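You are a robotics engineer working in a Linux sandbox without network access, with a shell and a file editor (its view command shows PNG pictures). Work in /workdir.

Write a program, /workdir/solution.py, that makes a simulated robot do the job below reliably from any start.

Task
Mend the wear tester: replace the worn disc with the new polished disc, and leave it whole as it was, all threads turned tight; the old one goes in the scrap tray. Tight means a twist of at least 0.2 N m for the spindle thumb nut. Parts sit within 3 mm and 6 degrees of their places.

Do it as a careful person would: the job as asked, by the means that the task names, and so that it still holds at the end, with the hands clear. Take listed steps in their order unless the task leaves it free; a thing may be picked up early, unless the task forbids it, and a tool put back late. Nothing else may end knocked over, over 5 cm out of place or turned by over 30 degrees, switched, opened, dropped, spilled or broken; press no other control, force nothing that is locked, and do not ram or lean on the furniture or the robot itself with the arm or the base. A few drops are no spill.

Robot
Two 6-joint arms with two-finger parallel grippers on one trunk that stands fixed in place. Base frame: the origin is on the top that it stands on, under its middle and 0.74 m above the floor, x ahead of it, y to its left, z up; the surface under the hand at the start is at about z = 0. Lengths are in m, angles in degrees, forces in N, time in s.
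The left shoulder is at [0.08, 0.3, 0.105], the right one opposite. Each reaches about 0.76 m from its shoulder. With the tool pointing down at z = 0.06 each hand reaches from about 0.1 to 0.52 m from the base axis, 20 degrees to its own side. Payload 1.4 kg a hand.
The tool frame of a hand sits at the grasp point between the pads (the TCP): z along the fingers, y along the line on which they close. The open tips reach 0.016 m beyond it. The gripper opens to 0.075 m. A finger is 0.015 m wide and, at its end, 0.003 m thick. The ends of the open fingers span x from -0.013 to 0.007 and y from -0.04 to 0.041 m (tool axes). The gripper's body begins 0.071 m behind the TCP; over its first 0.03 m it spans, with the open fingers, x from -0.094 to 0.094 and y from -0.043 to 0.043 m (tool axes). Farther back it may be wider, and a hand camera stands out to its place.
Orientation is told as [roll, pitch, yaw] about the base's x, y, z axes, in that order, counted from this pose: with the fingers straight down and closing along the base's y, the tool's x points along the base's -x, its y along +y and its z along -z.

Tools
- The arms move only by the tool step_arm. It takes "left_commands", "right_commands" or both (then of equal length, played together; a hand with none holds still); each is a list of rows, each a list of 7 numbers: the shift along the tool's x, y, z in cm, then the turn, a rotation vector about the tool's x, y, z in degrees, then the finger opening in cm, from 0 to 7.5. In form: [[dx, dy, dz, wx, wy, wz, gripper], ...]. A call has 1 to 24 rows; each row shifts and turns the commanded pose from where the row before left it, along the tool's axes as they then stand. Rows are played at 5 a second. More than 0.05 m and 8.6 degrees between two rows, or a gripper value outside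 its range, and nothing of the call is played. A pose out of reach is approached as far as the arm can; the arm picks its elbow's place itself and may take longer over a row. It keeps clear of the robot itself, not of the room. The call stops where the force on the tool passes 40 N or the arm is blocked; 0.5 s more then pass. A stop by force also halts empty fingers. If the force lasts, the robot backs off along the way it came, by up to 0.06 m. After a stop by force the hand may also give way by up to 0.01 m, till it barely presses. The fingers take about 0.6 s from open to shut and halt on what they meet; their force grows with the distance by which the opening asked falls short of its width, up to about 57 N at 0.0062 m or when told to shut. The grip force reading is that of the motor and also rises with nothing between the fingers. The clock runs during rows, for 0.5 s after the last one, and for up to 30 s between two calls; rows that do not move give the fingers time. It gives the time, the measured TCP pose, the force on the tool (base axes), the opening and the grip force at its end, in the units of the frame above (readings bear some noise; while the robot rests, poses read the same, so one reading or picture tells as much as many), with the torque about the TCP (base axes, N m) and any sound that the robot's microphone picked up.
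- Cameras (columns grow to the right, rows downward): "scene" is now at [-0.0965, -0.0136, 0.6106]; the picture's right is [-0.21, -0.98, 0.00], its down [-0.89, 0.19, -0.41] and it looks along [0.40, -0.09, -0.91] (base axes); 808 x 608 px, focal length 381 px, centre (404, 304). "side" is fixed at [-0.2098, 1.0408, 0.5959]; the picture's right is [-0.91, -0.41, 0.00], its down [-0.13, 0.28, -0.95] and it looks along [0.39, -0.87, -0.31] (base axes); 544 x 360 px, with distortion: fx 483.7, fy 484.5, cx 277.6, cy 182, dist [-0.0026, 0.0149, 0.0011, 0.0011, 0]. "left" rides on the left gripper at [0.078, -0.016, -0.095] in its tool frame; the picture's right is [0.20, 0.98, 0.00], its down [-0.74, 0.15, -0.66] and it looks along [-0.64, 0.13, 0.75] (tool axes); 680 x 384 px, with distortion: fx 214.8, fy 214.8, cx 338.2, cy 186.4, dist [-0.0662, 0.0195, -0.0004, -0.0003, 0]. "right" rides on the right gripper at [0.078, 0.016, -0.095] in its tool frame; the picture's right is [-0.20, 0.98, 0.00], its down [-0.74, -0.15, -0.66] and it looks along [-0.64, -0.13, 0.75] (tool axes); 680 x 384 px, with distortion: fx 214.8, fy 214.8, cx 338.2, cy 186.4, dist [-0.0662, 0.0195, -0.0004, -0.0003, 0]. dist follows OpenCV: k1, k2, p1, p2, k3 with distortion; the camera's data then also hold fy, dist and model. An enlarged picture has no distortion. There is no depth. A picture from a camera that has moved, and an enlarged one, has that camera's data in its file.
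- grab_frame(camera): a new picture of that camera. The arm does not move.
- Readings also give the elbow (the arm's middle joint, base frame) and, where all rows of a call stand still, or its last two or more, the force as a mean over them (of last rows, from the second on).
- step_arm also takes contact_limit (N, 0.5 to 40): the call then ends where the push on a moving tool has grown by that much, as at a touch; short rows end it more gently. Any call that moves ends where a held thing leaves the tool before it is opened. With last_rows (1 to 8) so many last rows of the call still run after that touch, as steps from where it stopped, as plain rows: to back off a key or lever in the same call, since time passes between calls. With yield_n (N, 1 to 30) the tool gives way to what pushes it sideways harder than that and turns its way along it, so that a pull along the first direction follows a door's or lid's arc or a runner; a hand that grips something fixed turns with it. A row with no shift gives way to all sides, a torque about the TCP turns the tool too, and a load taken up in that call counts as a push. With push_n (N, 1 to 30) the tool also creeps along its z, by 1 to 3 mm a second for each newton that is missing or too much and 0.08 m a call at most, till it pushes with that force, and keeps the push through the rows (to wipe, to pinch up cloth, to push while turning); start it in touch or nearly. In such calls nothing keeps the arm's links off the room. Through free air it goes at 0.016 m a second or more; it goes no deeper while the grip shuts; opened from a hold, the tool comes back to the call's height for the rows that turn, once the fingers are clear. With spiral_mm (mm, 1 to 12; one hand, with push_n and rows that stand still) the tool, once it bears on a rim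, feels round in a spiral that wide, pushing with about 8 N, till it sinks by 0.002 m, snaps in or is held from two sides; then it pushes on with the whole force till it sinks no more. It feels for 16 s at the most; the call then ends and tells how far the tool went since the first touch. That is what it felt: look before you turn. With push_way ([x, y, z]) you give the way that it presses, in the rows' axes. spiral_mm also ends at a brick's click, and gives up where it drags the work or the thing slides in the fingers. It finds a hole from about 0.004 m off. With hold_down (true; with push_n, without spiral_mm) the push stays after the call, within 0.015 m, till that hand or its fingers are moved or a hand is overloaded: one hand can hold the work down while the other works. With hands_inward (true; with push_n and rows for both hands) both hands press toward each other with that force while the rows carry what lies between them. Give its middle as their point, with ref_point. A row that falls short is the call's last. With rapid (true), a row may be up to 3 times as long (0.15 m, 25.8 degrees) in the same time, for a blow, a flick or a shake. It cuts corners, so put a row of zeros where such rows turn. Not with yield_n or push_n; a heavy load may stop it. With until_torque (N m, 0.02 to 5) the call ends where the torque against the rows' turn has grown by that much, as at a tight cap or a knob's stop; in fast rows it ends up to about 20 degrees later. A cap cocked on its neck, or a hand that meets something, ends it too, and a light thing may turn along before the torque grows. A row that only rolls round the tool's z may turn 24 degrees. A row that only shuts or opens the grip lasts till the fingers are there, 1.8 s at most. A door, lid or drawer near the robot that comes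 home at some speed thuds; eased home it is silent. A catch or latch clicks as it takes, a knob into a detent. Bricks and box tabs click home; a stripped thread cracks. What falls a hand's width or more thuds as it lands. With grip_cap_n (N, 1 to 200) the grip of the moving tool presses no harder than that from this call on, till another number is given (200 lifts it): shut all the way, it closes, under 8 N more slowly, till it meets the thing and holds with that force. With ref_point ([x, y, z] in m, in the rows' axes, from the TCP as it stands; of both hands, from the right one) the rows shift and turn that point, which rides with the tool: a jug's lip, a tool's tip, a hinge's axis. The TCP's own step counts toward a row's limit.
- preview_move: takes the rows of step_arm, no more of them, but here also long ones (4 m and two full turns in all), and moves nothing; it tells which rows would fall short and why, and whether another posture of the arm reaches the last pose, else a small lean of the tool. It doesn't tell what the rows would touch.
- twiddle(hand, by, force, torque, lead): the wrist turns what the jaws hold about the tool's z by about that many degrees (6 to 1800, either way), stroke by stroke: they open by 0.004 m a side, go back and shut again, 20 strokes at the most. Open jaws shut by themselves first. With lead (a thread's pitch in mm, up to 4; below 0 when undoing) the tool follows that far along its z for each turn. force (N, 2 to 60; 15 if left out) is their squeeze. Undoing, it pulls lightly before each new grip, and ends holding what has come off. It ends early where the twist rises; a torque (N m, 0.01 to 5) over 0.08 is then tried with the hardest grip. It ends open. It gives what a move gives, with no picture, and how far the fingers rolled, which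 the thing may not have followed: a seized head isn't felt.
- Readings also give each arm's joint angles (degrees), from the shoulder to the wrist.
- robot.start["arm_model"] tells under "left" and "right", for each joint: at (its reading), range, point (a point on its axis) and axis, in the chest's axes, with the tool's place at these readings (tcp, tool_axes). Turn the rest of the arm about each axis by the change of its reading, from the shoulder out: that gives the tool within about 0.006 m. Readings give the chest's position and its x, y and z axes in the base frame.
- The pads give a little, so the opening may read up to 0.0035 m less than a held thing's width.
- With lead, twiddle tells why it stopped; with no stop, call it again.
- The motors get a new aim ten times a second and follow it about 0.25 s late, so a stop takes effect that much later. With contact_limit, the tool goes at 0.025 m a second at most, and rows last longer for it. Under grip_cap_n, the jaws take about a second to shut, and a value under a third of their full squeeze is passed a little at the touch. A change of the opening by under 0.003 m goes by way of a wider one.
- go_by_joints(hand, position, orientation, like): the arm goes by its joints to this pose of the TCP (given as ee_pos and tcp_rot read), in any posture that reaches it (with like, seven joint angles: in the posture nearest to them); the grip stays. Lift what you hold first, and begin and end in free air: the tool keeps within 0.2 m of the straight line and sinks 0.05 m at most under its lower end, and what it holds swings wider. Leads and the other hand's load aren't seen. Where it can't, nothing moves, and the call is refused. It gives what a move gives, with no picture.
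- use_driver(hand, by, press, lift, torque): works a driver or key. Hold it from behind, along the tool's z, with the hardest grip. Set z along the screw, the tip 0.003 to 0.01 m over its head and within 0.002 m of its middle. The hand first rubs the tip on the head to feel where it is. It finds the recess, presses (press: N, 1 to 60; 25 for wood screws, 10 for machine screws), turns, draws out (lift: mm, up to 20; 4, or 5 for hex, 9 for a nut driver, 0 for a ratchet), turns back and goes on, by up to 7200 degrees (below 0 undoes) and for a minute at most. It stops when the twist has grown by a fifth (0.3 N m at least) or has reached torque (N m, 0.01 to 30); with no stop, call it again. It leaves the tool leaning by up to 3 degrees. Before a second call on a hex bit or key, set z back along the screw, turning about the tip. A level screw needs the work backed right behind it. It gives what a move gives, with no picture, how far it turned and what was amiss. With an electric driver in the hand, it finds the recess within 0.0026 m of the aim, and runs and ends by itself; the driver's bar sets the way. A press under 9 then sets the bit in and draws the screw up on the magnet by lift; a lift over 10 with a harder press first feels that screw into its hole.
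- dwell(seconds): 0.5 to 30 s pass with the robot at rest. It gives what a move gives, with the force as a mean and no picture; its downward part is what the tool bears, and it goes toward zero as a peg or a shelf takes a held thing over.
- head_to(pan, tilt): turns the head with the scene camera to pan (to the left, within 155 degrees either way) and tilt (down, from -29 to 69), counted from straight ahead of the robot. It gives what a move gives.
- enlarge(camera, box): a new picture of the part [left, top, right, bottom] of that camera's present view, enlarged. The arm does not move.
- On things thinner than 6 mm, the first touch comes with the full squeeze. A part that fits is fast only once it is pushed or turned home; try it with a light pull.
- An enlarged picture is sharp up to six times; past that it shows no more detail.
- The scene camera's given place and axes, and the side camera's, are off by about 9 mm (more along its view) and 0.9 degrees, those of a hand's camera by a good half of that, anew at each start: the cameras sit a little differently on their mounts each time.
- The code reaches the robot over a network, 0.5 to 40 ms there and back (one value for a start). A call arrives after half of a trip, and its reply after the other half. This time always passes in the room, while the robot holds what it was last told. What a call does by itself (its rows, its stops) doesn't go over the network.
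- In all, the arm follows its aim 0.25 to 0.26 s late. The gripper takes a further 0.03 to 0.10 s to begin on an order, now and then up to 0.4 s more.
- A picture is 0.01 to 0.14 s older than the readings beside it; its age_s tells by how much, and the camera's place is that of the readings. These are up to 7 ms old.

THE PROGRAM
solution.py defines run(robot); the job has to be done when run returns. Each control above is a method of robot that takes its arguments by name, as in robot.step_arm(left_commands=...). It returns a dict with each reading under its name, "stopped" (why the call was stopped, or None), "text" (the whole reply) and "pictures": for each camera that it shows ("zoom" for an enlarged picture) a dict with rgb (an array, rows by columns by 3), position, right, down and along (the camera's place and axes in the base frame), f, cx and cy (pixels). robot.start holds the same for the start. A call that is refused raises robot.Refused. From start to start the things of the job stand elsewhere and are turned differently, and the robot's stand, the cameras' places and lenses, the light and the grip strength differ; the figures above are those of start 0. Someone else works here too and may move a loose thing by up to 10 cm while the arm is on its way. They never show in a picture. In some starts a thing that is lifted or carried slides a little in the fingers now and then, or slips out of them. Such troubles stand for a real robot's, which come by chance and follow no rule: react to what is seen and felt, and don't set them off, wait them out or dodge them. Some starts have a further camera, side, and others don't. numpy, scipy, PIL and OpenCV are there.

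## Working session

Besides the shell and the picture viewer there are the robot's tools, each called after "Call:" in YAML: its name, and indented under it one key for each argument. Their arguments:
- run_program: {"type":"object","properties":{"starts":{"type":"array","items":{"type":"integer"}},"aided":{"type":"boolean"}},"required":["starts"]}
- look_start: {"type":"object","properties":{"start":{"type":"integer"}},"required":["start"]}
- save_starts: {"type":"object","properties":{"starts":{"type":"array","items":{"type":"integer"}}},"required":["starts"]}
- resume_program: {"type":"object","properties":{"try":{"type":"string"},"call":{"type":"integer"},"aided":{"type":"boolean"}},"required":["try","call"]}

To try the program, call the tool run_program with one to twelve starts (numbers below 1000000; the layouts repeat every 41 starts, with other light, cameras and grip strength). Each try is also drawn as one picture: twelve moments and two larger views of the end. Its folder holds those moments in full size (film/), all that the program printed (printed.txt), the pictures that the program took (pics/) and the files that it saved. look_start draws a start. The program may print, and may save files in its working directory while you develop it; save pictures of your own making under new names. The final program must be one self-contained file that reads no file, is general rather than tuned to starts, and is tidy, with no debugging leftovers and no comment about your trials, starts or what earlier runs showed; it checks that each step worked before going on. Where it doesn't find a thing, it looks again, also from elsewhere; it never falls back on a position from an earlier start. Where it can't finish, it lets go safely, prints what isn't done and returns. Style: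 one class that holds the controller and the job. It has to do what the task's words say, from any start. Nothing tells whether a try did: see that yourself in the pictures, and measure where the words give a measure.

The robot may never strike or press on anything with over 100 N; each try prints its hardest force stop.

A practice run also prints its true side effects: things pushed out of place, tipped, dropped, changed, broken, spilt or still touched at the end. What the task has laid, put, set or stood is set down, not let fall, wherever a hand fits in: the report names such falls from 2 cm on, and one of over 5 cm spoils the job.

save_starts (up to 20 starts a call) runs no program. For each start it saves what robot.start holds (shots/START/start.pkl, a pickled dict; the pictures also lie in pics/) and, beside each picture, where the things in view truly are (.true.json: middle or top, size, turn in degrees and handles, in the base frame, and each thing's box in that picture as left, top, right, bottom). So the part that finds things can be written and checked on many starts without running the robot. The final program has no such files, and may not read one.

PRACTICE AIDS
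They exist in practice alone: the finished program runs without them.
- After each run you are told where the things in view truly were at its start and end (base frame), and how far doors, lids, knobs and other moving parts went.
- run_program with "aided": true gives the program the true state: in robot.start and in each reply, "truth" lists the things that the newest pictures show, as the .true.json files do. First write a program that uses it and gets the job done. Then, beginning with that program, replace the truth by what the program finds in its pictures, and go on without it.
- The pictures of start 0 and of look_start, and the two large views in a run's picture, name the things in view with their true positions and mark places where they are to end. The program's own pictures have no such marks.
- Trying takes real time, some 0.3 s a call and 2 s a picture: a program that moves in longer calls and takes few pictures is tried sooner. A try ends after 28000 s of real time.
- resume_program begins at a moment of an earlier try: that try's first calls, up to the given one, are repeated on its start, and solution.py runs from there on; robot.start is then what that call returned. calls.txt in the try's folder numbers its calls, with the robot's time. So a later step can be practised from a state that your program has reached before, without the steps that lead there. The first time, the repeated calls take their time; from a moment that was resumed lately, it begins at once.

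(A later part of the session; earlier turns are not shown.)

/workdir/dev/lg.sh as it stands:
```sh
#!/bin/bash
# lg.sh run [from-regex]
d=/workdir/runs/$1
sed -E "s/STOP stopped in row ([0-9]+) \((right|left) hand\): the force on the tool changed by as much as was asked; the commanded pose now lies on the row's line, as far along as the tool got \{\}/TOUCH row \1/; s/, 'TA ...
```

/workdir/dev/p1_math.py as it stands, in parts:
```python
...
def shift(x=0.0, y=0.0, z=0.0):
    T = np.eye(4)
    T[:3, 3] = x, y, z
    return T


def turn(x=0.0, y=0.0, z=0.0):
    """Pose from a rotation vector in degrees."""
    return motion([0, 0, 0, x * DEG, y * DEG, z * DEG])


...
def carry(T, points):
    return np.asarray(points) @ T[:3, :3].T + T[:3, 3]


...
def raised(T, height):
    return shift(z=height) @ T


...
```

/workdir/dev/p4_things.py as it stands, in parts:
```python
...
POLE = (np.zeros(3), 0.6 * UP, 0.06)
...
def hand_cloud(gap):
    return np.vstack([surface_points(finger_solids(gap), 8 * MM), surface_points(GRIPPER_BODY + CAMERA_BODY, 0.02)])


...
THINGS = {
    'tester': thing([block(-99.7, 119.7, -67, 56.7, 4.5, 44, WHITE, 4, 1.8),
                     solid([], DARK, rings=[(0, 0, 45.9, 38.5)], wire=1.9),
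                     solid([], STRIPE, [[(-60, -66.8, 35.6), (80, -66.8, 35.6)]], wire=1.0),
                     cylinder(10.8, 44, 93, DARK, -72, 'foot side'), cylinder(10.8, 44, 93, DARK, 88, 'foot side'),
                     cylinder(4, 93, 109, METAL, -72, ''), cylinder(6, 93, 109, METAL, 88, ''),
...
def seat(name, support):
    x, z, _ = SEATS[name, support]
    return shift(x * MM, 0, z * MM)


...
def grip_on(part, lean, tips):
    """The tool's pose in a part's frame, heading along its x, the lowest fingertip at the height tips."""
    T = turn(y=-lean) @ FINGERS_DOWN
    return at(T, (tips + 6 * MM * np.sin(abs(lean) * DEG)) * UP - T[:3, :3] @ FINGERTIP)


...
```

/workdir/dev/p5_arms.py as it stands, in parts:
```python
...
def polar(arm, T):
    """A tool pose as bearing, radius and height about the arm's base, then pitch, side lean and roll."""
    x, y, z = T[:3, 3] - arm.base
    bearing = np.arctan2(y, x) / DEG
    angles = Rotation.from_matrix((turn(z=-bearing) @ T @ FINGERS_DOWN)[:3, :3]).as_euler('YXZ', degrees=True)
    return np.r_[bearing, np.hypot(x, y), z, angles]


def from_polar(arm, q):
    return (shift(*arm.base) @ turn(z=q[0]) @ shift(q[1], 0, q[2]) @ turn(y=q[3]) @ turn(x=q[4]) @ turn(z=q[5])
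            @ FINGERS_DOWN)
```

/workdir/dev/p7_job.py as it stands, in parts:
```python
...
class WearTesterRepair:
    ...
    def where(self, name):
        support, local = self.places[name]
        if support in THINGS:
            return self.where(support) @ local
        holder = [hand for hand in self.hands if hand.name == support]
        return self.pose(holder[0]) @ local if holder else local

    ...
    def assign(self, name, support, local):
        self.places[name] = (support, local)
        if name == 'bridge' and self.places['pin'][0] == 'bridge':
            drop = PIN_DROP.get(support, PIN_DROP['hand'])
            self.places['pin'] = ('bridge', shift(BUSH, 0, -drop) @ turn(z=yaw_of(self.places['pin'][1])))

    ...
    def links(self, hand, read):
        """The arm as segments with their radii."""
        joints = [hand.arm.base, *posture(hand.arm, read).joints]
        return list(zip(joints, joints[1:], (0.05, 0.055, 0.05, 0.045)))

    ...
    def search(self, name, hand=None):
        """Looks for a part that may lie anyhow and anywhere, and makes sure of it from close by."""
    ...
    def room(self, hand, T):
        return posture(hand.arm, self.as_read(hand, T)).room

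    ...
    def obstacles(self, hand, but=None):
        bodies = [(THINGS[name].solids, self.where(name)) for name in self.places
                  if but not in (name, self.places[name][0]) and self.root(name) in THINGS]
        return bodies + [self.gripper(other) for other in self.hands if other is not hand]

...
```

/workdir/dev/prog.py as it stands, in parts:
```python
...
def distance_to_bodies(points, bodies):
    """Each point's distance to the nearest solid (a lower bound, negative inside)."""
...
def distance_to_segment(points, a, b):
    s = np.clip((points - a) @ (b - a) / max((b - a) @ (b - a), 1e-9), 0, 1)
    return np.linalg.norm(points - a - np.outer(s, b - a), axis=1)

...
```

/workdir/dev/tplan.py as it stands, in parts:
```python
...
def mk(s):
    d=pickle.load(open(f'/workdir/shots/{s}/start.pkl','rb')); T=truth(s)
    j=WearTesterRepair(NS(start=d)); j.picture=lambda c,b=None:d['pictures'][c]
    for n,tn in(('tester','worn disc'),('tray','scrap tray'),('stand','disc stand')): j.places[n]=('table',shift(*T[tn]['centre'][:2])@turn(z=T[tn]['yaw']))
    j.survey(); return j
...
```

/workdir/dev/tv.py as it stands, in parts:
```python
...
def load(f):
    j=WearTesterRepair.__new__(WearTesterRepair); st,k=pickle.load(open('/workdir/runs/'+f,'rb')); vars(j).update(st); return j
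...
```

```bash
        for _ in range(6):
            if self.is_at(name, target):
                return
            if name == 'bridge' == self.places['pin'][0] and tilt_of(self.where(name)) > 45:
                self.transfer('pin', 'table')
            for hand in self.hands:
                if hand.holds not in (None, name):
                    self.set_down(hand)
            hand = next((hand for hand in self.hands if hand.holds == name), None)
            if hand is None:
                plan = self.plan(name, target)
                if plan.merit < -35:
                    raise RuntimeError(f'the {name} is out of reach')
                hand = plan.hand
                self.make_way(hand)
                if name == 'nut' and self.places[name][0] == target and self.nut_rise < THREAD:
                    self.retighten(plan)
                    continue
                self.pick(name, plan)
            if target != 'table' and self.can_fit(hand, target):
                self.put_on(hand, target)
            else:
                self.set_down(hand)
        raise RuntimeError(f'the {name} cannot be taken in the right way')
''')
e.swap('can_fit','''
    def can_fit(self, hand, target):
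        """Whether the held part sits in the fingers so that it can go on the target."""
        name, held = hand.holds, self.places[hand.holds][1]
        if 180 - tilt_of(held) > {'nut': 6, 'pin': MOST_LEAN + 5}.get(name, TABLE_LEAN):
            return False
        if hand is self.left and target != 'tray':
            return False
        return self.misses % 5 < 4 and self.stance_on(hand, name, target, inv(held))[0] > -5
''')
e.swap('find_lost','''
    def find_lost(self):
        for name in THINGS:
            if self.places[name][0] == 'lost':
                self.find(name)
                if name == 'bridge' == self.places['pin'][0]:
                    self.places['pin'] = ('lost', self.where('pin'))
''')
e.rep("""        try:
            self.persist(self.withdraw)
        except RuntimeError:
            print('The hands could not be taken clear.')
""","""        try:
            self.persist(self.withdraw, self.set_down)
        except RuntimeError:
            pass
""") if 0 else None

# ---------------------------------------------------------------- hook
e=Ed('hook.py')
e.rep("def fit(s, view, bodies, others, pivot, sigma, search, spacing=2.5 * MM):","def fit(s, view, bodies, others, pivot, sigma, search, spacing):")
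e.rep("merit {f.merit:.2f}')","merit {f.merit:.2f} ev {f.evidence:.0f}')")
e.rep("""        t = _tm.process_time(); p = super().plan_rescue(name)
        _log(f'  rescue merit {p.merit:.1f} {p.hand.name} {_pv(p.hand, s.where(name) @ p.grasp)} w {p.width * 1e3:.0f} tilt after {resting_grip(THINGS[name], inv(p.grasp))[1]:.0f} cpu {_tm.process_time() - t:.1f}'); return p
""","""        return super().plan_rescue(name)
    def plan(s, name, target):
        t = _tm.process_time(); p = super().plan(name, target)
        if _sys._getframe(1).f_code.co_name == 'transfer':
            if p.merit < -1e3: _log('  plan none'); return p
            d = resting_grip(THINGS[name], inv(p.grasp))
            _log(f'  plan merit {p.merit:.1f} {p.hand.name} {_pv(p.hand, s.where(name) @ p.grasp)} w {p.width * 1e3:.0f} down {d.tilt}->{d.rest} cpu {_tm.process_time() - t:.1f}')
        return p
    def parking(s, hand, name, down):
        t = _tm.process_time(); g = super().parking(hand, name, down); _log(f'  parking {_pv(hand, g)} {down.tilt}->{down.rest} cpu {_tm.process_time() - t:.1f}'); return g
""")
e.rep("""    def plan_grasp(s, *a):
        p = super().plan_grasp(*a); _log(f'  plan merit {p.merit:.1f} {p.hand.name} {_pv(p.hand, s.where(a[0]) @ p.grasp)}'); return p
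""","")
e.rep("def identify(s, name, view, guesses, sigma, search):","def identify(s, name, view, guesses, *a):")
e.rep("super().identify(name, view, guesses, sigma, search)","super().identify(name, view, guesses, *a)")
e.rep("        _log(f'  identify {len(guesses)}","        if len(guesses) > 1: _log(f'  identify {len(guesses)}")
e.rep("STEPS.index((name, target))), open","STEPS.index((name, target)) if name != 'pin' else s.stepno), open")
e.rep("        if (name, target) == STOP_AT: raise SystemExit\n        s.target = target\n","        if (name, target) == STOP_AT: raise SystemExit\n        s.target = target if name != 'pin' else s.target\n")
e.rep("        _log(f'== {name} -> {target}","        if name == 'pin' and s.is_at(name, target): return\n        if name != 'pin': s.stepno = STEPS.index((name, target))\n        _log(f'== {name} -> {target}")
EOF
python3 e_big2.py && ./build.sh && cat > tplan.py <<'EOF'
# offline planning check on the saved starts
import sys,pickle,time
from prog import *
from geo import S,truth
def pv(h,T): return str(np.round(polar(h.arm,T)*(1,1e3,1e3,1,1,1)).astype(int)[[0,1,3,5]]).replace('  ',' ')
def mk(s):
    d=pickle.load(open(f'/workdir/shots/{s}/start.pkl','rb')); T=truth(s)
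    j=WearTesterRepair(NS(start=d)); j.picture=lambda c,b=None:d['pictures'][c]
    for n,tn in(('tester','worn disc'),('tray','scrap tray'),('stand','disc stand')): j.places[n]=('table',shift(*T[tn]['centre'][:2])@turn(z=T[tn]['yaw']))
    j.survey(); return j
def one(s):
    t0=time.time(); j=mk(s); out=f'{s}:'
    for n,t in STEPS:
        j.right.read=from_polar(j.right.arm,[-40,.2,.21,-20,0,0])
        p=j.plan(n,t); m,h,grip=p.merit-2,p.hand,p.grasp; G=j.where(n)@grip; out+=f' {n[:3]}{h.name[0] if n=="worn disc" else ""} {m:.1f}'+(pv(h,G) if m<5 else '')
        if t=='table':
            j.assign(n,h.name,inv(grip)); P=j.parking(h,n,resting_grip(THINGS[n],inv(grip))); j.assign(n,'table',P@inv(grip)); out+='P%d,%d,%d'%tuple(polar(h.arm,P)[[0,1,5]]*(1,1e3,1))
        else: j.assign(n,t,seat(n,t))
    return out+' %.0fs'%(time.time()-t0)
if __name__=='__main__':
  from multiprocessing import Pool
  for l in Pool(4).imap(one,[int(a) for a in sys.argv[1:]] or S): print(l,flush=True)
EOF
nproc; OMP_NUM_THREADS=1 python3 tplan.py 2>&1 | cut -c1-260
```

```text
2
0: wei 8.6P-75,260,0 bri 8.3P-100,277,0 nut 8.6P-65,356,0 was 8.5P-80,371,0 worl 6.5 new 5.4 was 8.5 nut 8.6 bri 8.3 wei 8.5 14s
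1: wei 8.6P4,245,0 bri 6.6P28,218,-48 nut 8.0P64,235,-29 was 8.4P-9,279,-29 worl 6.5 new 8.3 was 8.4 nut 8.0 bri 6.6 wei 8.6 9s
2: wei 8.6P-74,275,0 bri 7.8P59,239,0 nut 8.6P59,386,0 was 8.6P-95,266,0 worl 5.9 new 8.3 was 8.6 nut 8.6 bri 7.8 wei 8.6 9s
3: wei 8.6P-4,290,0 bri 7.8P44,200,54 nut 7.8P0,221,0 was 8.4P-9,369,-29 worl 6.4 new 8.4 was 8.4 nut 7.8 bri 7.8 wei 8.6 11s
4: wei 8.6P-80,260,0 bri 8.4P20,217,0 nut 8.6P-100,221,0 was 8.6P-65,341,0 worl 7.2 new 8.0 was 8.6 nut 8.6 bri 8.4 wei 8.5 11s
5: wei 8.6P-80,260,0 bri 8.4P-103,275,28 nut 8.6P-65,341,0 was 8.6P-80,371,0 worl 7.2 new 7.4 was 8.6 nut 8.6 bri 8.3 wei 8.5 12s
6: wei 8.6P-75,260,0 bri 6.8P-100,284,0 nut 7.8P54,236,0 was 8.4P-4,249,-29 worl 5.9 new -18.9[ -2 120  9 -71] was 8.4 nut 7.8 bri 6.8 wei 8.5 12s
7: wei 8.6P25,275,0 bri 8.2P-83,296,27 nut 7.9P25,385,29 was 8.4P0,294,0 worl 7.0 new 7.7 was 8.3 nut 7.9 bri 8.2 wei 8.6 12s
8: wei 8.6P-75,260,0 bri 8.2P-100,284,0 nut 8.0P59,221,0 was 8.4P-65,354,0 worl 6.5 new 8.3 was 8.4 nut 8.0 bri 8.2 wei 8.5 13s
9: wei 8.6P-80,260,0 bri 7.2P-100,293,24 nut 8.6P-64,356,0 was 8.6P-80,371,0 worl 7.2 new 8.0 was 8.6 nut 8.6 bri 7.2 wei 8.5 10s
10: wei 8.6P-80,260,0 bri 6.9P44,200,54 nut 7.8P-105,266,0 was 8.4P-65,354,0 worl 6.4 new 8.2 was 8.4 nut 7.8 bri 6.9 wei 8.5 12s
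11: wei 8.6P-95,275,0 bri 8.2P-108,350,28 nut 8.6P-85,371,0 was 8.5P20,386,0 worl 6.6 new 8.2 was 8.5 nut 8.6 bri 8.2 wei 8.6 11s
12: wei 8.6P-89,275,0 bri 8.2P-110,269,0 nut 8.0P20,220,29 was 8.4P-94,369,0 worr 3.2[ 53 334 -30 -8] new 8.1 was 8.4 nut 8.0 bri 8.2 wei 8.6 11s
13: wei 8.6P-75,260,0 bri 8.4P-99,277,0 nut 8.6P-59,356,0 was 8.6P-75,371,0 worl 5.5 new 4.9[-33 144 10 -69] was 8.6 nut 8.6 bri 8.4 wei 8.5 12s
15: wei 8.6P-95,275,0 bri 8.1P59,239,0 nut 8.0P-85,356,0 was 8.4P-100,369,0 worl 7.2 new 6.1 was 8.4 nut 8.0 bri 8.0 wei 8.6 10s
16: wei 8.6P-75,260,0 bri 7.9P-100,284,0 nut 7.1P-65,356,0 was 8.4P35,219,-29 worl 7.2 new 8.2 was 8.2 nut 7.1 bri 7.9 wei 8.5 12s
17: wei 8.6P-80,260,0 bri 8.4P-105,277,0 nut 8.6P-64,341,0 was 8.5P30,385,29 worl 7.2 new 7.2 was 8.5 nut 8.6 bri 8.4 wei 8.5 12s
18: wei 8.6P-5,245,0 bri 7.6P49,200,54 nut 8.6P-15,310,-29 was 8.6P-14,356,0 worl 6.3 new 8.2 was 8.6 nut 8.6 bri 5.9 wei 8.6 8s
19: wei 8.6P-75,260,0 bri 7.1P-95,308,25 nut 8.6P5,206,0 was 8.6P-65,356,0 worl 6.5 new 8.2 was 8.6 nut 8.4 bri 7.1 wei 8.5 10s
20: wei 8.6P25,350,0 bri 8.0P-73,281,27 nut 7.9P29,266,0 was 8.4P-110,234,29 worl 7.1 new 8.5 was 8.3 nut 7.9 bri 8.0 wei 8.6 11s
21: wei 8.6P-75,260,0 bri 8.2P-100,277,0 nut 8.6P59,221,0 was 8.5P-65,356,0 worl 6.4 new 8.5 was 8.5 nut 8.6 bri 8.2 wei 8.5 13s
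22: wei 8.4P4,289,0 bri 8.2P-90,277,0 nut 8.6P40,371,0 was 8.5P-70,281,0 worl 7.2 new 8.5 was 8.5 nut 8.6 bri 8.2 wei 8.4 12s
23: wei 8.6P0,260,0 bri 6.7P-83,281,27 nut 6.9P50,251,0 was 8.4P-105,294,0 worl 6.4 new 7.6 was 8.4 nut 6.9 bri 6.7 wei 8.6 10s
24: wei 8.6P-75,260,0 bri 7.9P-100,277,0 nut 8.6P-65,356,0 was 8.6P-80,371,0 worl 6.6 new 8.3 was 8.6 nut 8.6 bri 7.9 wei 8.5 11s
25: wei 8.6P-10,260,0 bri 8.1P-85,200,54 nut 8.2P14,206,0 was 8.4P-65,296,0 worl 7.2 new 8.1 was 8.4 nut 8.2 bri 7.8 wei 8.6 10s
26: wei 8.6P-9,336,-28 bri 8.2P-85,215,55 nut 7.4P65,386,0 was 8.4P5,339,0 worl 7.2 new 8.4 was 7.6 nut 7.4 bri 7.8 wei 8.6 11s
27: wei 8.6P-74,260,0 bri 7.9P-100,277,0 nut 8.6P-65,356,0 was 8.6P-80,371,0 worl 7.2 new 8.0 was 8.6 nut 8.6 bri 7.9 wei 8.5 12s
28: wei 8.6P55,321,-28 bri 7.9P59,232,0 nut 8.6P44,386,0 was 8.6P-10,386,0 worl 5.6 new 7.1 was 8.6 nut 8.6 bri 7.9 wei 8.2 8s
29: wei 8.6P-9,335,0 bri 8.2P41,428,-26 nut 8.6P-4,251,0 was 8.6P59,236,0 worl 5.6 new 8.4 was 8.5 nut 8.6 bri 8.2 wei 8.6 10s
30: wei 8.6P-89,261,-28 bri 8.4P-112,226,-57 nut 8.6P-25,266,0 was 8.6P-20,220,-29 worl 6.8 new 8.0 was 8.2 nut 8.6 bri 7.9 wei 8.4 9s
31: wei 8.6P-74,275,0 bri 7.8P-92,266,27 nut 7.9P59,205,0 was 8.4P-64,369,0 worl 7.0 new 6.7 was 8.4 nut 7.9 bri 7.8 wei 8.6 10s
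32: wei 8.6P0,246,28 bri 7.6P44,200,54 nut 7.8P-10,296,0 was 8.4P-15,369,0 worl 6.5 new 8.3 was 8.4 nut 7.8 bri 7.6 wei 8.6 9s
33: wei 8.6P-80,260,0 bri 8.3P-103,281,27 nut 8.2P59,281,0 was 8.4P-64,339,0 worl 6.3 new 8.3 was 8.4 nut 8.2 bri 8.2 wei 8.5 13s
34: wei 8.6P-75,260,0 bri 7.6P-100,307,0 nut 8.6P44,386,0 was 8.6P-65,356,0 worl 6.5 new 7.6 was 8.6 nut 8.6 bri 7.6 wei 8.5 12s
35: wei 8.6P-75,260,0 bri 7.2P-98,281,27 nut 8.6P35,385,29 was 8.6P-59,356,0 worl 6.5 new 8.0 was 8.6 nut 8.6 bri 7.2 wei 8.5 11s
36: wei 8.6P-80,260,0 bri 7.3P-107,236,27 nut 8.6P-65,356,0 was 8.6P-80,371,0 worl 7.0 new 8.1 was 8.6 nut 8.6 bri 7.3 wei 8.5 12s
37: wei 8.6P-80,260,0 bri 6.7P-105,271,0 nut 8.6P-65,341,0 was 8.6P-80,371,0 worl 6.8 new 8.1 was 8.6 nut 8.6 bri 6.7 wei 8.5 9s
38: wei 8.6P-80,260,0 bri 8.3P-108,230,28 nut 8.5P-65,356,0 was 8.5P-80,356,0 worl 7.2 new 8.6 was 8.5 nut 8.5 bri 8.3 wei 8.5 9s
39: wei 8.6P14,260,0 bri 8.3P-90,277,0 nut 8.6P30,370,29 was 8.5P-70,281,0 worl 7.0 new -17.7[ 35 135 12 -65] was 8.5 nut 8.5 bri 8.3 wei 8.6 9s
```

```bash
cd /workdir/dev; cat > t20.py <<'EOF'
from tplan import *
for s,n in((6,'new disc'),(39,'new disc'),(0,'new disc'),(13,'new disc'),(12,'worn disc')):
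    j=mk(s); j.right.read=from_polar(j.right.arm,[-40,.2,.21,-20,0,0])
    for m in('weight','bridge','nut','washer')+(('worn disc',) if n=='new disc' else ()): j.assign(m,'table',shift(-.1,-.6-.05*len(m),0))
    part=THINGS[n]; h=j.right if n=='new disc' else j.left
    place=j.where(n) if n=='new disc' else j.where('tray')@seat(n,'tray')
    print(s,n,polar(h.arm,place)[:2])
    cloud=hand_cloud(.075)
    for lean in part.leans:
        grip=grip_on(part,lean,part.tips); out=[]
        for spin in range(0,360,20):
            T=place@turn(z=spin)@grip; room=min(j.room(h,T),j.room(h,raised(T,.016)))
            if room<1: continue
            p=carry(T,cloud); own=j.links(h,T)
            g=[distance_to_segment(p,a,b).min()-r for a,b,r in own[:2]+[h.arm.foot,POLE]]
            out.append((min(g),int(polar(h.arm,T)[5]),int(room),np.round(np.array(g)*1e3).astype(int).tolist(),int(1e3*distance_to_bodies(p[cloud[:,2]<-.012],j.obstacles(h,n)).min())))
        print('  ',lean,[o[1:] for o in sorted(out,reverse=True)[:3]])
EOF
python3 t20.py; cat x_prev.py | head -40; tail -30 ../runs/023_start12/printed.txt | cut -c1-200
```

```text
6 new disc [2.34327697 0.11739817]
   8 [(-57, 24, [-9, -13, 35, 168], 27), (62, 23, [-13, -17, 32, 203], 27), (83, 20, [-14, -18, 31, 190], 27)]
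   15 [(-57, 23, [-15, -19, 22, 153], 28), (83, 19, [-14, -19, 31, 200], 28), (-99, 16, [-14, -19, 32, 160], 28)]
   0 [(-56, 24, [-1, -6, 35, 186], 28), (62, 23, [-5, -10, 33, 198], 28), (-76, 22, [-13, -17, 31, 180], 28)]
   22 [(-100, 6, [-13, -18, 32, 151], 28), (84, 16, [-14, -19, 30, 211], 28), (106, 1, [-14, -19, 34, 218], 28)]
   -10 [(60, 22, [4, -1, 33, 193], 27), (-55, 22, [3, -4, 36, 203], 27), (-75, 22, [-7, -12, 32, 196], 27)]
   -20 [(58, 20, [6, -1, 34, 190], 27), (-73, 20, [1, -4, 32, 215], 27), (-53, 20, [7, -5, 37, 222], 27)]
   -30 [(-70, 18, [10, 6, 33, 236], 27), (76, 19, [5, 0, 32, 157], 24), (55, 17, [12, -3, 34, 187], 24)]
39 new disc [38.54407312  0.13143611]
   8 [(88, 22, [1, -4, 22, 130], 10), (-92, 21, [1, -4, 21, 97], 25), (-51, 27, [1, -4, 33, 104], 14)]
   15 [(-93, 19, [1, -4, 20, 82], 22), (89, 20, [0, -5, 24, 142], 18), (-51, 25, [-3, -8, 22, 96], 13)]
   0 [(68, 25, [4, -1, 17, 108], 2), (-71, 25, [2, -2, 31, 107], 19), (-51, 26, [2, -3, 43, 115], 15)]
   22 [(-94, 14, [1, -4, 19, 70], 16), (90, 17, [1, -4, 25, 155], 25), (-72, 21, [-6, -9, 18, 65], 12)]
   -10 [(66, 23, [12, 7, 16, 94], -2), (-69, 23, [10, 5, 31, 123], 23), (-49, 23, [5, -1, 44, 126], 18)]
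   -20 [(-67, 21, [19, 14, 32, 142], 27), (64, 21, [21, 16, 14, 80], -8), (85, 22, [5, 1, 6, 78], 0)]
   -30 [(-64, 18, [28, 14, 33, 162], 27), (61, 18, [26, 12, 12, 68], -6), (-9, 12, [29, 5, 42, 160], -2)]
0 new disc [-32.75196195   0.14399174]
   8 [(93, 23, [13, 8, 37, 277], 27), (-87, 24, [13, 8, 38, 269], 27), (52, 28, [11, 7, 33, 294], 27)]
   15 [(94, 21, [13, 8, 36, 283], 28), (-88, 22, [13, 8, 39, 264], 21), (52, 27, [10, 5, 19, 294], 28)]
   0 [(-66, 26, [17, 12, 34, 258], 28), (72, 26, [14, 9, 45, 289], 28), (92, 24, [13, 9, 38, 272], 28)]
   22 [(95, 13, [13, 8, 33, 290], 28), (-89, 19, [13, 8, 41, 260], 9), (73, 23, [7, 3, 20, 295], 28)]
   -10 [(-65, 24, [25, 20, 34, 271], 27), (71, 24, [21, 16, 46, 288], 27), (-85, 24, [14, 9, 28, 284], 27)]
   -20 [(-63, 21, [35, 26, 32, 286], 27), (69, 22, [29, 24, 47, 287], 16), (-84, 23, [18, 13, 21, 293], 27)]
   -30 [(66, 19, [38, 25, 47, 286], -3), (-60, 18, [39, 21, 31, 303], 24), (-5, 12, [43, 16, 50, 307], 27)]
13 new disc [-29.67962417   0.14157334]
   8 [(-55, 28, [13, 8, 36, 231], 22), (-95, 22, [10, 5, 40, 273], 25), (85, 24, [10, 5, 40, 277], 27)]
   15 [(-96, 20, [10, 5, 43, 269], 21), (85, 22, [10, 5, 38, 281], 28), (-55, 27, [9, 4, 36, 217], 11)]
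   0 [(64, 26, [16, 11, 49, 288], 28), (-54, 27, [14, 9, 37, 248], 28), (-74, 25, [11, 6, 36, 255], 28)]
   22 [(-97, 11, [11, 6, 44, 267], 16), (86, 20, [10, 5, 36, 286], 28), (107, 1, [9, 4, 35, 280], 28)]
   -10 [(62, 24, [25, 20, 50, 287], 25), (-73, 24, [17, 12, 35, 267], 27), (-53, 24, [17, 11, 37, 264], 27)]
   -20 [(60, 21, [28, 21, 51, 286], 14), (-71, 22, [24, 19, 32, 281], 27), (81, 23, [17, 12, 42, 263], 16)]
   -30 [(-69, 19, [33, 25, 28, 296], 24), (79, 21, [23, 19, 43, 261], -3), (57, 18, [34, 18, 52, 286], 3)]
12 worn disc [-62.77132082   0.15058692]
   10 [(54, 28, [18, 13, 22, 82], 8), (75, 28, [18, 14, 8, 44], 8), (-106, 17, [17, 12, 5, 61], 8)]
   17 [(54, 25, [17, 12, 16, 81], 7), (-107, 8, [17, 12, 8, 70], 7), (75, 27, [17, 13, 5, 39], 7)]
   24 [(54, 23, [13, 10, 8, 77], 6), (-87, 19, [21, 16, 3, 87], 6), (75, 26, [17, 14, 2, 37], 6)]
   30 [(-87, 11, [21, 16, 4, 99], 4), (53, 22, [10, 9, 2, 73], 5), (75, 22, [17, 14, -1, 36], 5)]
   3 [(54, 30, [21, 16, 24, 82], 9), (74, 29, [20, 16, 10, 51], 9), (-105, 26, [18, 13, 1, 54], 9)]

def run(robot):
    import re, pickle
    j = WearTesterRepair(robot); out = []
    def row(A, B):
        s = inv(A) @ B; return [float(v) for v in (*s[:3, 3] * 100, *rotvec(s) / DEG, 5.0)]
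    h = j.left; k = 0
    for bearing in (-110, -90, -70, -50, -25, 30):
        for z in (0.02, 0.07):
            for roll in (-90, -60, -30, 0, 45, 90):
                for pitch, side in ((0, 0), (-20, 0), (15, 0), (0, -30), (0, 30)):
                    if z > 0.03 and side: continue
                    P = [from_polar(h.arm, [bearing / 2, 0.3, 0.1, -10, 0, roll / 2]), from_polar(h.arm, [bearing / 2 if bearing < -40 else bearing, 0.3, z, pitch, side, roll])]
                    P += [from_polar(h.arm, [bearing, 0.21 if bearing < -40 else 0.3, z, pitch, side, roll]), from_polar(h.arm, [bearing, 0.06, z, pitch, side, roll])]
                    try: r = robot.preview_move(left_commands=[row(a, b) for a, b in zip([h.read] + P, P)]); t = r['text']
                    except robot.Refused as e: t = 'REF ' + str(e)
                    out.append(((bearing, z, roll, pitch, side), t))
    pickle.dump(out, open('prev.pkl', 'wb')); print(out[0], out[100])
((-110, 0.02, -90, 0, 0), "left hand would fall short: row 3, 4 (row 3: the arm would meet the robot's body; short by 0.131 m and 29.0 degrees; no clear posture reaches the last pose from here)") ((-7
```

```bash
cd /workdir; for r in 020_start6 021_start39 021_start13; do echo $r; W=200 dev/lg.sh $r '== new disc' | grep -v fit | head -9; done; grep -l "meet" runs/02*/log.txt
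```

```text
020_start6
021_start39
== new disc -> tester #180 t=280.8
  plan merit 5.8 right [ 34 144  30   8  18 -67]
  #182 travel right [ 34 144  64   8  18 -67] cpu 0.1
  #184 descend z 44.7 calls 1 miss[1.1 1.8 -0.1|-0.3 -0.4 0.3] trim[-0.9 -2.5 1.3|-0.2 0.4 -0.2] F[-0.2, -0.6, 0.0]
  #186 descend z 29.7 calls 1 miss[0.7 0.3 0.8|0.2 -0.2 0.0] trim[0.3 -0.6 1.2|-0.5 0.0 0.0] F[1.0, -0.5, 0.4]
  #187 fingers 0 gap 57.3 force 53.6 F[1.3, -1.1, 0.6]
  #190 travel right [ 63 299 124   4  19 -79] cpu 0.7
  #193 descend z 108.4 calls 1 miss[-0.2 -0.2 1.2|-0.2 -0.2 -0.2] trim[-0.3 0.9 3.2|0.3 0.8 -0.1] F[0.5, -0.3, -0.4]
  ~load est-true [-0.3  0.2  1.1] tilt 0.3/1
021_start13
== new disc -> tester #196 t=293.9
  plan merit 6.5 right [-32 145  29  14  27 -60]
  #198 travel right [-32 145  62  14  27 -60] cpu 1.7
  #200 descend z 43.4 calls 1 miss[0.4 -0.7 -0.3|0.2 -0.1 0.2] trim[-1.4 0.0 0.4|0.1 0.5 0.2] F[-0.7, -0.8, 0.4]
  #202 descend z 29.4 calls 1 miss[0.0 1.0 0.5|-0.3 0.0 0.0] trim[-1.1 -0.7 0.1|0.3 0.4 0.4] F[0.1, -0.2, 0.9]
  #203 fingers 0 gap 56.3 force 53.5 F[-0.6, -0.6, 0.4]
  #206 travel right [ 32 244 125   1  30 -88] cpu 0.0
  #209 descend z 109.0 calls 1 miss[-2.1 0.1 -2.1|-0.5 0.8 -0.0] trim[-1.4 3.2 6.4|1.3 0.2 -0.2] F[-0.9, -0.3, -0.4]
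  ~load est-true [-0.1  0.6  1. ] tilt 0.9/2
runs/021_start12/log.txt
runs/022_start12/log.txt
```

```bash
cd /workdir; grep '==' runs/020_start6/log.txt runs/021_start6/log.txt; grep -h "meet" runs/02*/log.txt | cut -c1-260 | head -4; cat dev/tx.py | head -40; python3 - <<'EOF'
import pickle,re
o=pickle.load(open('/workdir/runs/023_start12/prev.pkl','rb'))
for k,t in o:
    if k[0] in(-25,30) and k[1]<.03 and k[4]==0:
        m=re.search(r'row ([0-9, ]+) \(row \d: ([^;]*); short by ([0-9.]+)',t); print(k, (m.group(1),m.group(2)[-14:],round(.06+float(m.group(3)),3)) if m else t[:40])
EOF
```

```text
runs/020_start6/log.txt:== weight -> table #11 t=10.4
runs/021_start6/log.txt:== weight -> table #11 t=10.5
runs/021_start6/log.txt:== bridge -> table #28 t=34.5
runs/021_start6/log.txt:== nut -> table #50 t=77.4
runs/021_start6/log.txt:== washer -> table #143 t=221.7
runs/021_start6/log.txt:== worn disc -> tray #159 t=244.7
runs/021_start6/log.txt:== new disc -> tester #179 t=273.6
runs/021_start6/log.txt:== new disc -> tester #202 t=309.9
runs/021_start6/log.txt:== washer -> tester #216 t=322.4
runs/021_start6/log.txt:== nut -> tester #238 t=347.9
runs/021_start6/log.txt:== bridge -> tester #338 t=494.0
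runs/021_start6/log.txt:== bridge -> tester #354 t=521.0
  #169 step_arm {} STOP None {'right hand out of reach, approached as far as the arm can': 'row 12 (row 12: the arm would meet the other arm; short by 0.005 m and 0.0 degrees)'} F[-1.6, -8.2, -5.5] M[0.07, 0.06, 0.01] gap 0.0567
  #170 step_arm {} STOP None {'right hand out of reach, approached as far as the arm can': 'row 1 (row 1: the arm would meet the other arm; short by 0.006 m and 0.0 degrees)'} F[-0.5, -5.7, -4.4] M[0.04, 0.03, 0.03] gap 0.0567
  #171 step_arm {} STOP None {'right hand out of reach, approached as far as the arm can': 'row 1 (row 1: the arm would meet the other arm; short by 0.02 m and 2.0 degrees)'} F[-1.0, -4.4, -2.9] M[0.03, 0.03, 0.04] gap 0.0567
  #172 step_arm {} STOP None {'right hand out of reach, approached as far as the arm can': 'row 1 (row 1: the arm would meet the other arm; short by 0.005 m and 0.0 degrees)'} F[-0.2, -2.3, -2.4] M[0.05, 0.04, -0.02] gap 0.0567
from sf import *
import itertools
r='022_start15'; F=fits(r); ims=[]
ks=(204,218,255,296,217,243)
for k in ks:
    f=F[k]; v=viewof(r,f); T=f['motion']@f['bodies'][0][1]; others=bod(f['others']); res=[]
    for rc,h,z0 in itertools.product((6.5,7,7.5,8),(4.3,5,6),(0,)):
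        S=[cylinder(rc,0,h,METAL,edges='foot side'),cylinder(12.9,h,15,BRASS),bore(4.5,15),bore(4.3,0)]
        g=fit_shapes([v],[(S,T)],others,shift(*middle(THINGS['nut'],T)),np.array([.004]*3+[.03]*3),0.003,1*MM)
        res.append((round(g.merit,2),round(g.share,2),g.count,rc,h,S,g.motion@T))
    res.sort(key=lambda x:-x[0]); print(k,[x[:5] for x in res[:4]])
    im=overlay(v,[(res[0][5],res[0][6])],others,k=2,spacing=1*MM); c=(project(v,middle(THINGS['nut'],T))*2).astype(int); c=np.clip(c,200,[1360-200,768-200])
    ims.append(im[c[1]-200:c[1]+200,c[0]-200:c[0]+200])
save(ims,3)
(-25, 0.02, -90, 0, 0) ('4', "e robot's body", 0.13)
(-25, 0.02, -90, -20, 0) ('4', "e robot's body", 0.155)
(-25, 0.02, -90, 15, 0) ('4', "e robot's body", 0.112)
(-25, 0.02, -60, 0, 0) ('4', "e robot's body", 0.122)
(-25, 0.02, -60, -20, 0) ('4', "e robot's body", 0.136)
(-25, 0.02, -60, 15, 0) ('4', "e robot's body", 0.105)
(-25, 0.02, -30, 0, 0) ('4', "e robot's body", 0.156)
(-25, 0.02, -30, -20, 0) ('4', "e robot's body", 0.193)
(-25, 0.02, -30, 15, 0) ('4', "e robot's body", 0.127)
(-25, 0.02, 0, 0, 0) ('4', "e robot's body", 0.165)
(-25, 0.02, 0, -20, 0) ('4', "e robot's body", 0.201)
(-25, 0.02, 0, 15, 0) ('4', "e robot's body", 0.133)
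(-25, 0.02, 45, 0, 0) ('4', "e robot's body", 0.1)
(-25, 0.02, 45, -20, 0) ('4', "e robot's body", 0.117)
(-25, 0.02, 45, 15, 0) ('4', "e robot's body", 0.081)
(-25, 0.02, 90, 0, 0) ('4', "e robot's body", 0.13)
(-25, 0.02, 90, -20, 0) ('4', "e robot's body", 0.136)
(-25, 0.02, 90, 15, 0) ('4', "e robot's body", 0.114)
(30, 0.02, -90, 0, 0) ('4', "e robot's body", 0.129)
(30, 0.02, -90, -20, 0) ('4', "e robot's body", 0.129)
(30, 0.02, -90, 15, 0) ('4', "e robot's body", 0.112)
(30, 0.02, -60, 0, 0) ('4', "e robot's body", 0.117)
(30, 0.02, -60, -20, 0) ('4', "e robot's body", 0.131)
(30, 0.02, -60, 15, 0) ('4', "e robot's body", 0.104)
(30, 0.02, -30, 0, 0) ('4', "e robot's body", 0.156)
(30, 0.02, -30, -20, 0) ('4', "e robot's body", 0.192)
(30, 0.02, -30, 15, 0) ('4', "e robot's body", 0.129)
(30, 0.02, 0, 0, 0) ('4', "e robot's body", 0.164)
(30, 0.02, 0, -20, 0) ('4', "e robot's body", 0.2)
(30, 0.02, 0, 15, 0) ('4', "e robot's body", 0.133)
(30, 0.02, 45, 0, 0) ('4', "e robot's body", 0.114)
(30, 0.02, 45, -20, 0) ('4', "e robot's body", 0.135)
(30, 0.02, 45, 15, 0) ('4', "e robot's body", 0.102)
(30, 0.02, 90, 0, 0) ('4', "e robot's body", 0.132)
(30, 0.02, 90, -20, 0) ('4', "e robot's body", 0.157)
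(30, 0.02, 90, 15, 0) ('4', "e robot's body", 0.114)
```

```bash
cd /workdir; W=240 dev/lg.sh 021_start6 '== new disc' | grep -v fit | head -24; cat > dev/t21.py <<'EOF'
from tplan import *
import re
o=pickle.load(open('/workdir/runs/023_start12/prev.pkl','rb')); j=mk(12); h=j.left; cloud=hand_cloud(.05); R=[]
j.right.read=j.right.home
for k,t in o:
    m=re.search(r'row ([0-9, ]+) \(row \d: ([^;]*); short by ([0-9.]+)',t)
    if m and m.group(1)=='4' and 'body' in m.group(2):
        r=.06+float(m.group(3)); T=from_polar(h.arm,[k[0],r,k[1],k[3],k[4],k[2]]); p=carry(T,cloud); own=j.links(h,T)
        g=np.array([distance_to_segment(p,a,b).min()-r for a,b,r in own[:2]+[h.arm.foot,POLE]])
        R.append((k,round(r,3),np.round(g*1e3).astype(int).tolist()))
for roll in(-90,-60,-30,0,45,90):
    print(roll,[(x[0][0],x[0][3],x[0][4],min(x[2]),int(np.argmin(x[2]))) for x in R if x[0][2]==roll and x[0][1]<.03 and x[0][0] in(-50,-25,30) and x[0][4]==0])
print(np.percentile([min(x[2]) for x in R],[0,10,50,90,100]))
EOF
cd dev; python3 t21.py
```

```text
== new disc -> tester #179 t=273.6
  plan merit 3.9 right [ -2 121  30   9  18 -62]
  #181 travel right [ -2 121  64   9  18 -62] cpu 0.6
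  #183 descend z 44.7 calls 1 miss[-0.1 0.7 1.2|-0.3 -0.1 0.3] trim[0.7 0.0 -1.5|0.3 0.6 -0.0] F[-0.3, -0.7, 0.7]
  #185 descend z 29.7 calls 1 miss[-0.2 0.0 -0.3|-0.0 -0.3 0.2] trim[0.6 0.7 -0.3|0.0 0.5 0.3] F[-1.0, 0.1, 0.0]
  #186 fingers 0 gap 56.3 force 55.0 F[1.5, -0.6, 0.3]
  #190 travel right [ 32 344 126  -1 -20  94] cpu 0.8
  #193 descend z 109.7 calls 1 miss[-0.6 -2.7 -0.7|-0.1 0.0 -0.4] trim[4.1 0.6 3.5|-0.6 -0.7 0.8] F[3.6, 5.0, 1.0]
  ~load est-true [1.3 0.6 1.9] tilt 0.2/1
  #197 descend z 100.7 calls 3 miss[-1.1 -0.6 -1.9|-0.3 0.2 0.1] trim[3.2 -0.0 4.3|-0.3 -0.8 0.4] F[-0.2, 0.0, -0.8]
  #201 touch high 7.9 off[0.8 -1.6 8.5|-0.1 -0.8 -0.3]
!! #201 the new disc did not go home
!! back off #201
== new disc -> tester #202 t=309.9
  #203 travel right [ 31 345 126   2 -19  83] cpu 0.0
  #206 descend z 109.9 calls 1 miss[0.5 -1.1 -1.6|-0.5 -0.1 -0.0] trim[1.7 -0.3 5.2|-0.3 -0.4 -0.1] F[0.8, 0.4, -0.2]
  ~load est-true [ 0.9 -0.4  1.6] tilt 0.5/1
  #208 descend z 100.9 calls 1 miss[0.2 -0.3 0.0|-0.1 -0.2 0.5] trim[2.2 -1.4 3.6|-0.8 -0.5 -0.2] F[2.9, 3.5, -0.4]
  #212 touch high 0.4 off[0.0 -0.3 0.9|-0.1 -0.4 -0.5]
  #213 fingers 78 gap 75.0 force 0.1 F[-1.5, -1.3, -0.1]
== washer -> tester #216 t=322.4
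  plan merit 8.4 right [ 30 204  17  -5   0   0]
  #217 travel right [ 30 204  49  -5   0   0] cpu 0.0
  #219 descend z 30.0 calls 1 miss[0.0 -0.0 -0.1|0.3 -0.1 0.2] trim[-1.0 0.6 -0.6|0.1 0.8 0.0] F[0.2, 0.1, 1.7]
-90 [(-50, 0, 0, 26, 2), (-50, -20, 0, 25, 2), (-50, 15, 0, 20, 2), (-25, 0, 0, 10, 1), (-25, -20, 0, 7, 1), (-25, 15, 0, 6, 1), (30, 0, 0, 9, 1), (30, -20, 0, -14, 1), (30, 15, 0, 6, 1)]
-60 [(-50, 0, 0, 17, 1), (-50, -20, 0, 5, 1), (-50, 15, 0, 14, 2), (-25, 0, 0, -3, 1), (-25, -20, 0, -21, 1), (-25, 15, 0, 4, 1), (30, 0, 0, -7, 1), (30, -20, 0, -24, 1), (30, 15, 0, 3, 1)]
-30 [(-50, 0, 0, -18, 1), (-50, -20, 0, -20, 1), (-50, 15, 0, -25, 1), (-25, 0, 0, -18, 1), (-25, -20, 0, -19, 1), (-25, 15, 0, -25, 1), (30, 0, 0, -18, 1), (30, -20, 0, -20, 1), (30, 15, 0, -24, 1)]
0 [(-50, 0, 0, -7, 1), (-50, -20, 0, -9, 1), (-50, 15, 0, -17, 1), (-25, 0, 0, -6, 1), (-25, -20, 0, -8, 1), (-25, 15, 0, -17, 1), (30, 0, 0, -7, 1), (30, -20, 0, -9, 1), (30, 15, 0, -17, 1)]
45 [(-50, 0, 0, -29, 1), (-50, -20, 0, -44, 1), (-50, 15, 0, -30, 1), (-25, 0, 0, -29, 1), (-25, -20, 0, -44, 1), (-25, 15, 0, -30, 1), (30, 0, 0, -22, 1), (30, -20, 0, -33, 1), (30, 15, 0, -19, 1)]
90 [(-50, 0, 0, 12, 1), (-50, -20, 0, 6, 1), (-50, 15, 0, 7, 2), (-25, 0, 0, 10, 1), (-25, -20, 0, -9, 1), (-25, 15, 0, 8, 1), (30, 0, 0, 12, 1), (30, -20, 0, 8, 1), (30, 15, 0, 8, 1)]
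[-54.  -31.   -3.   14.2  26. ]
```

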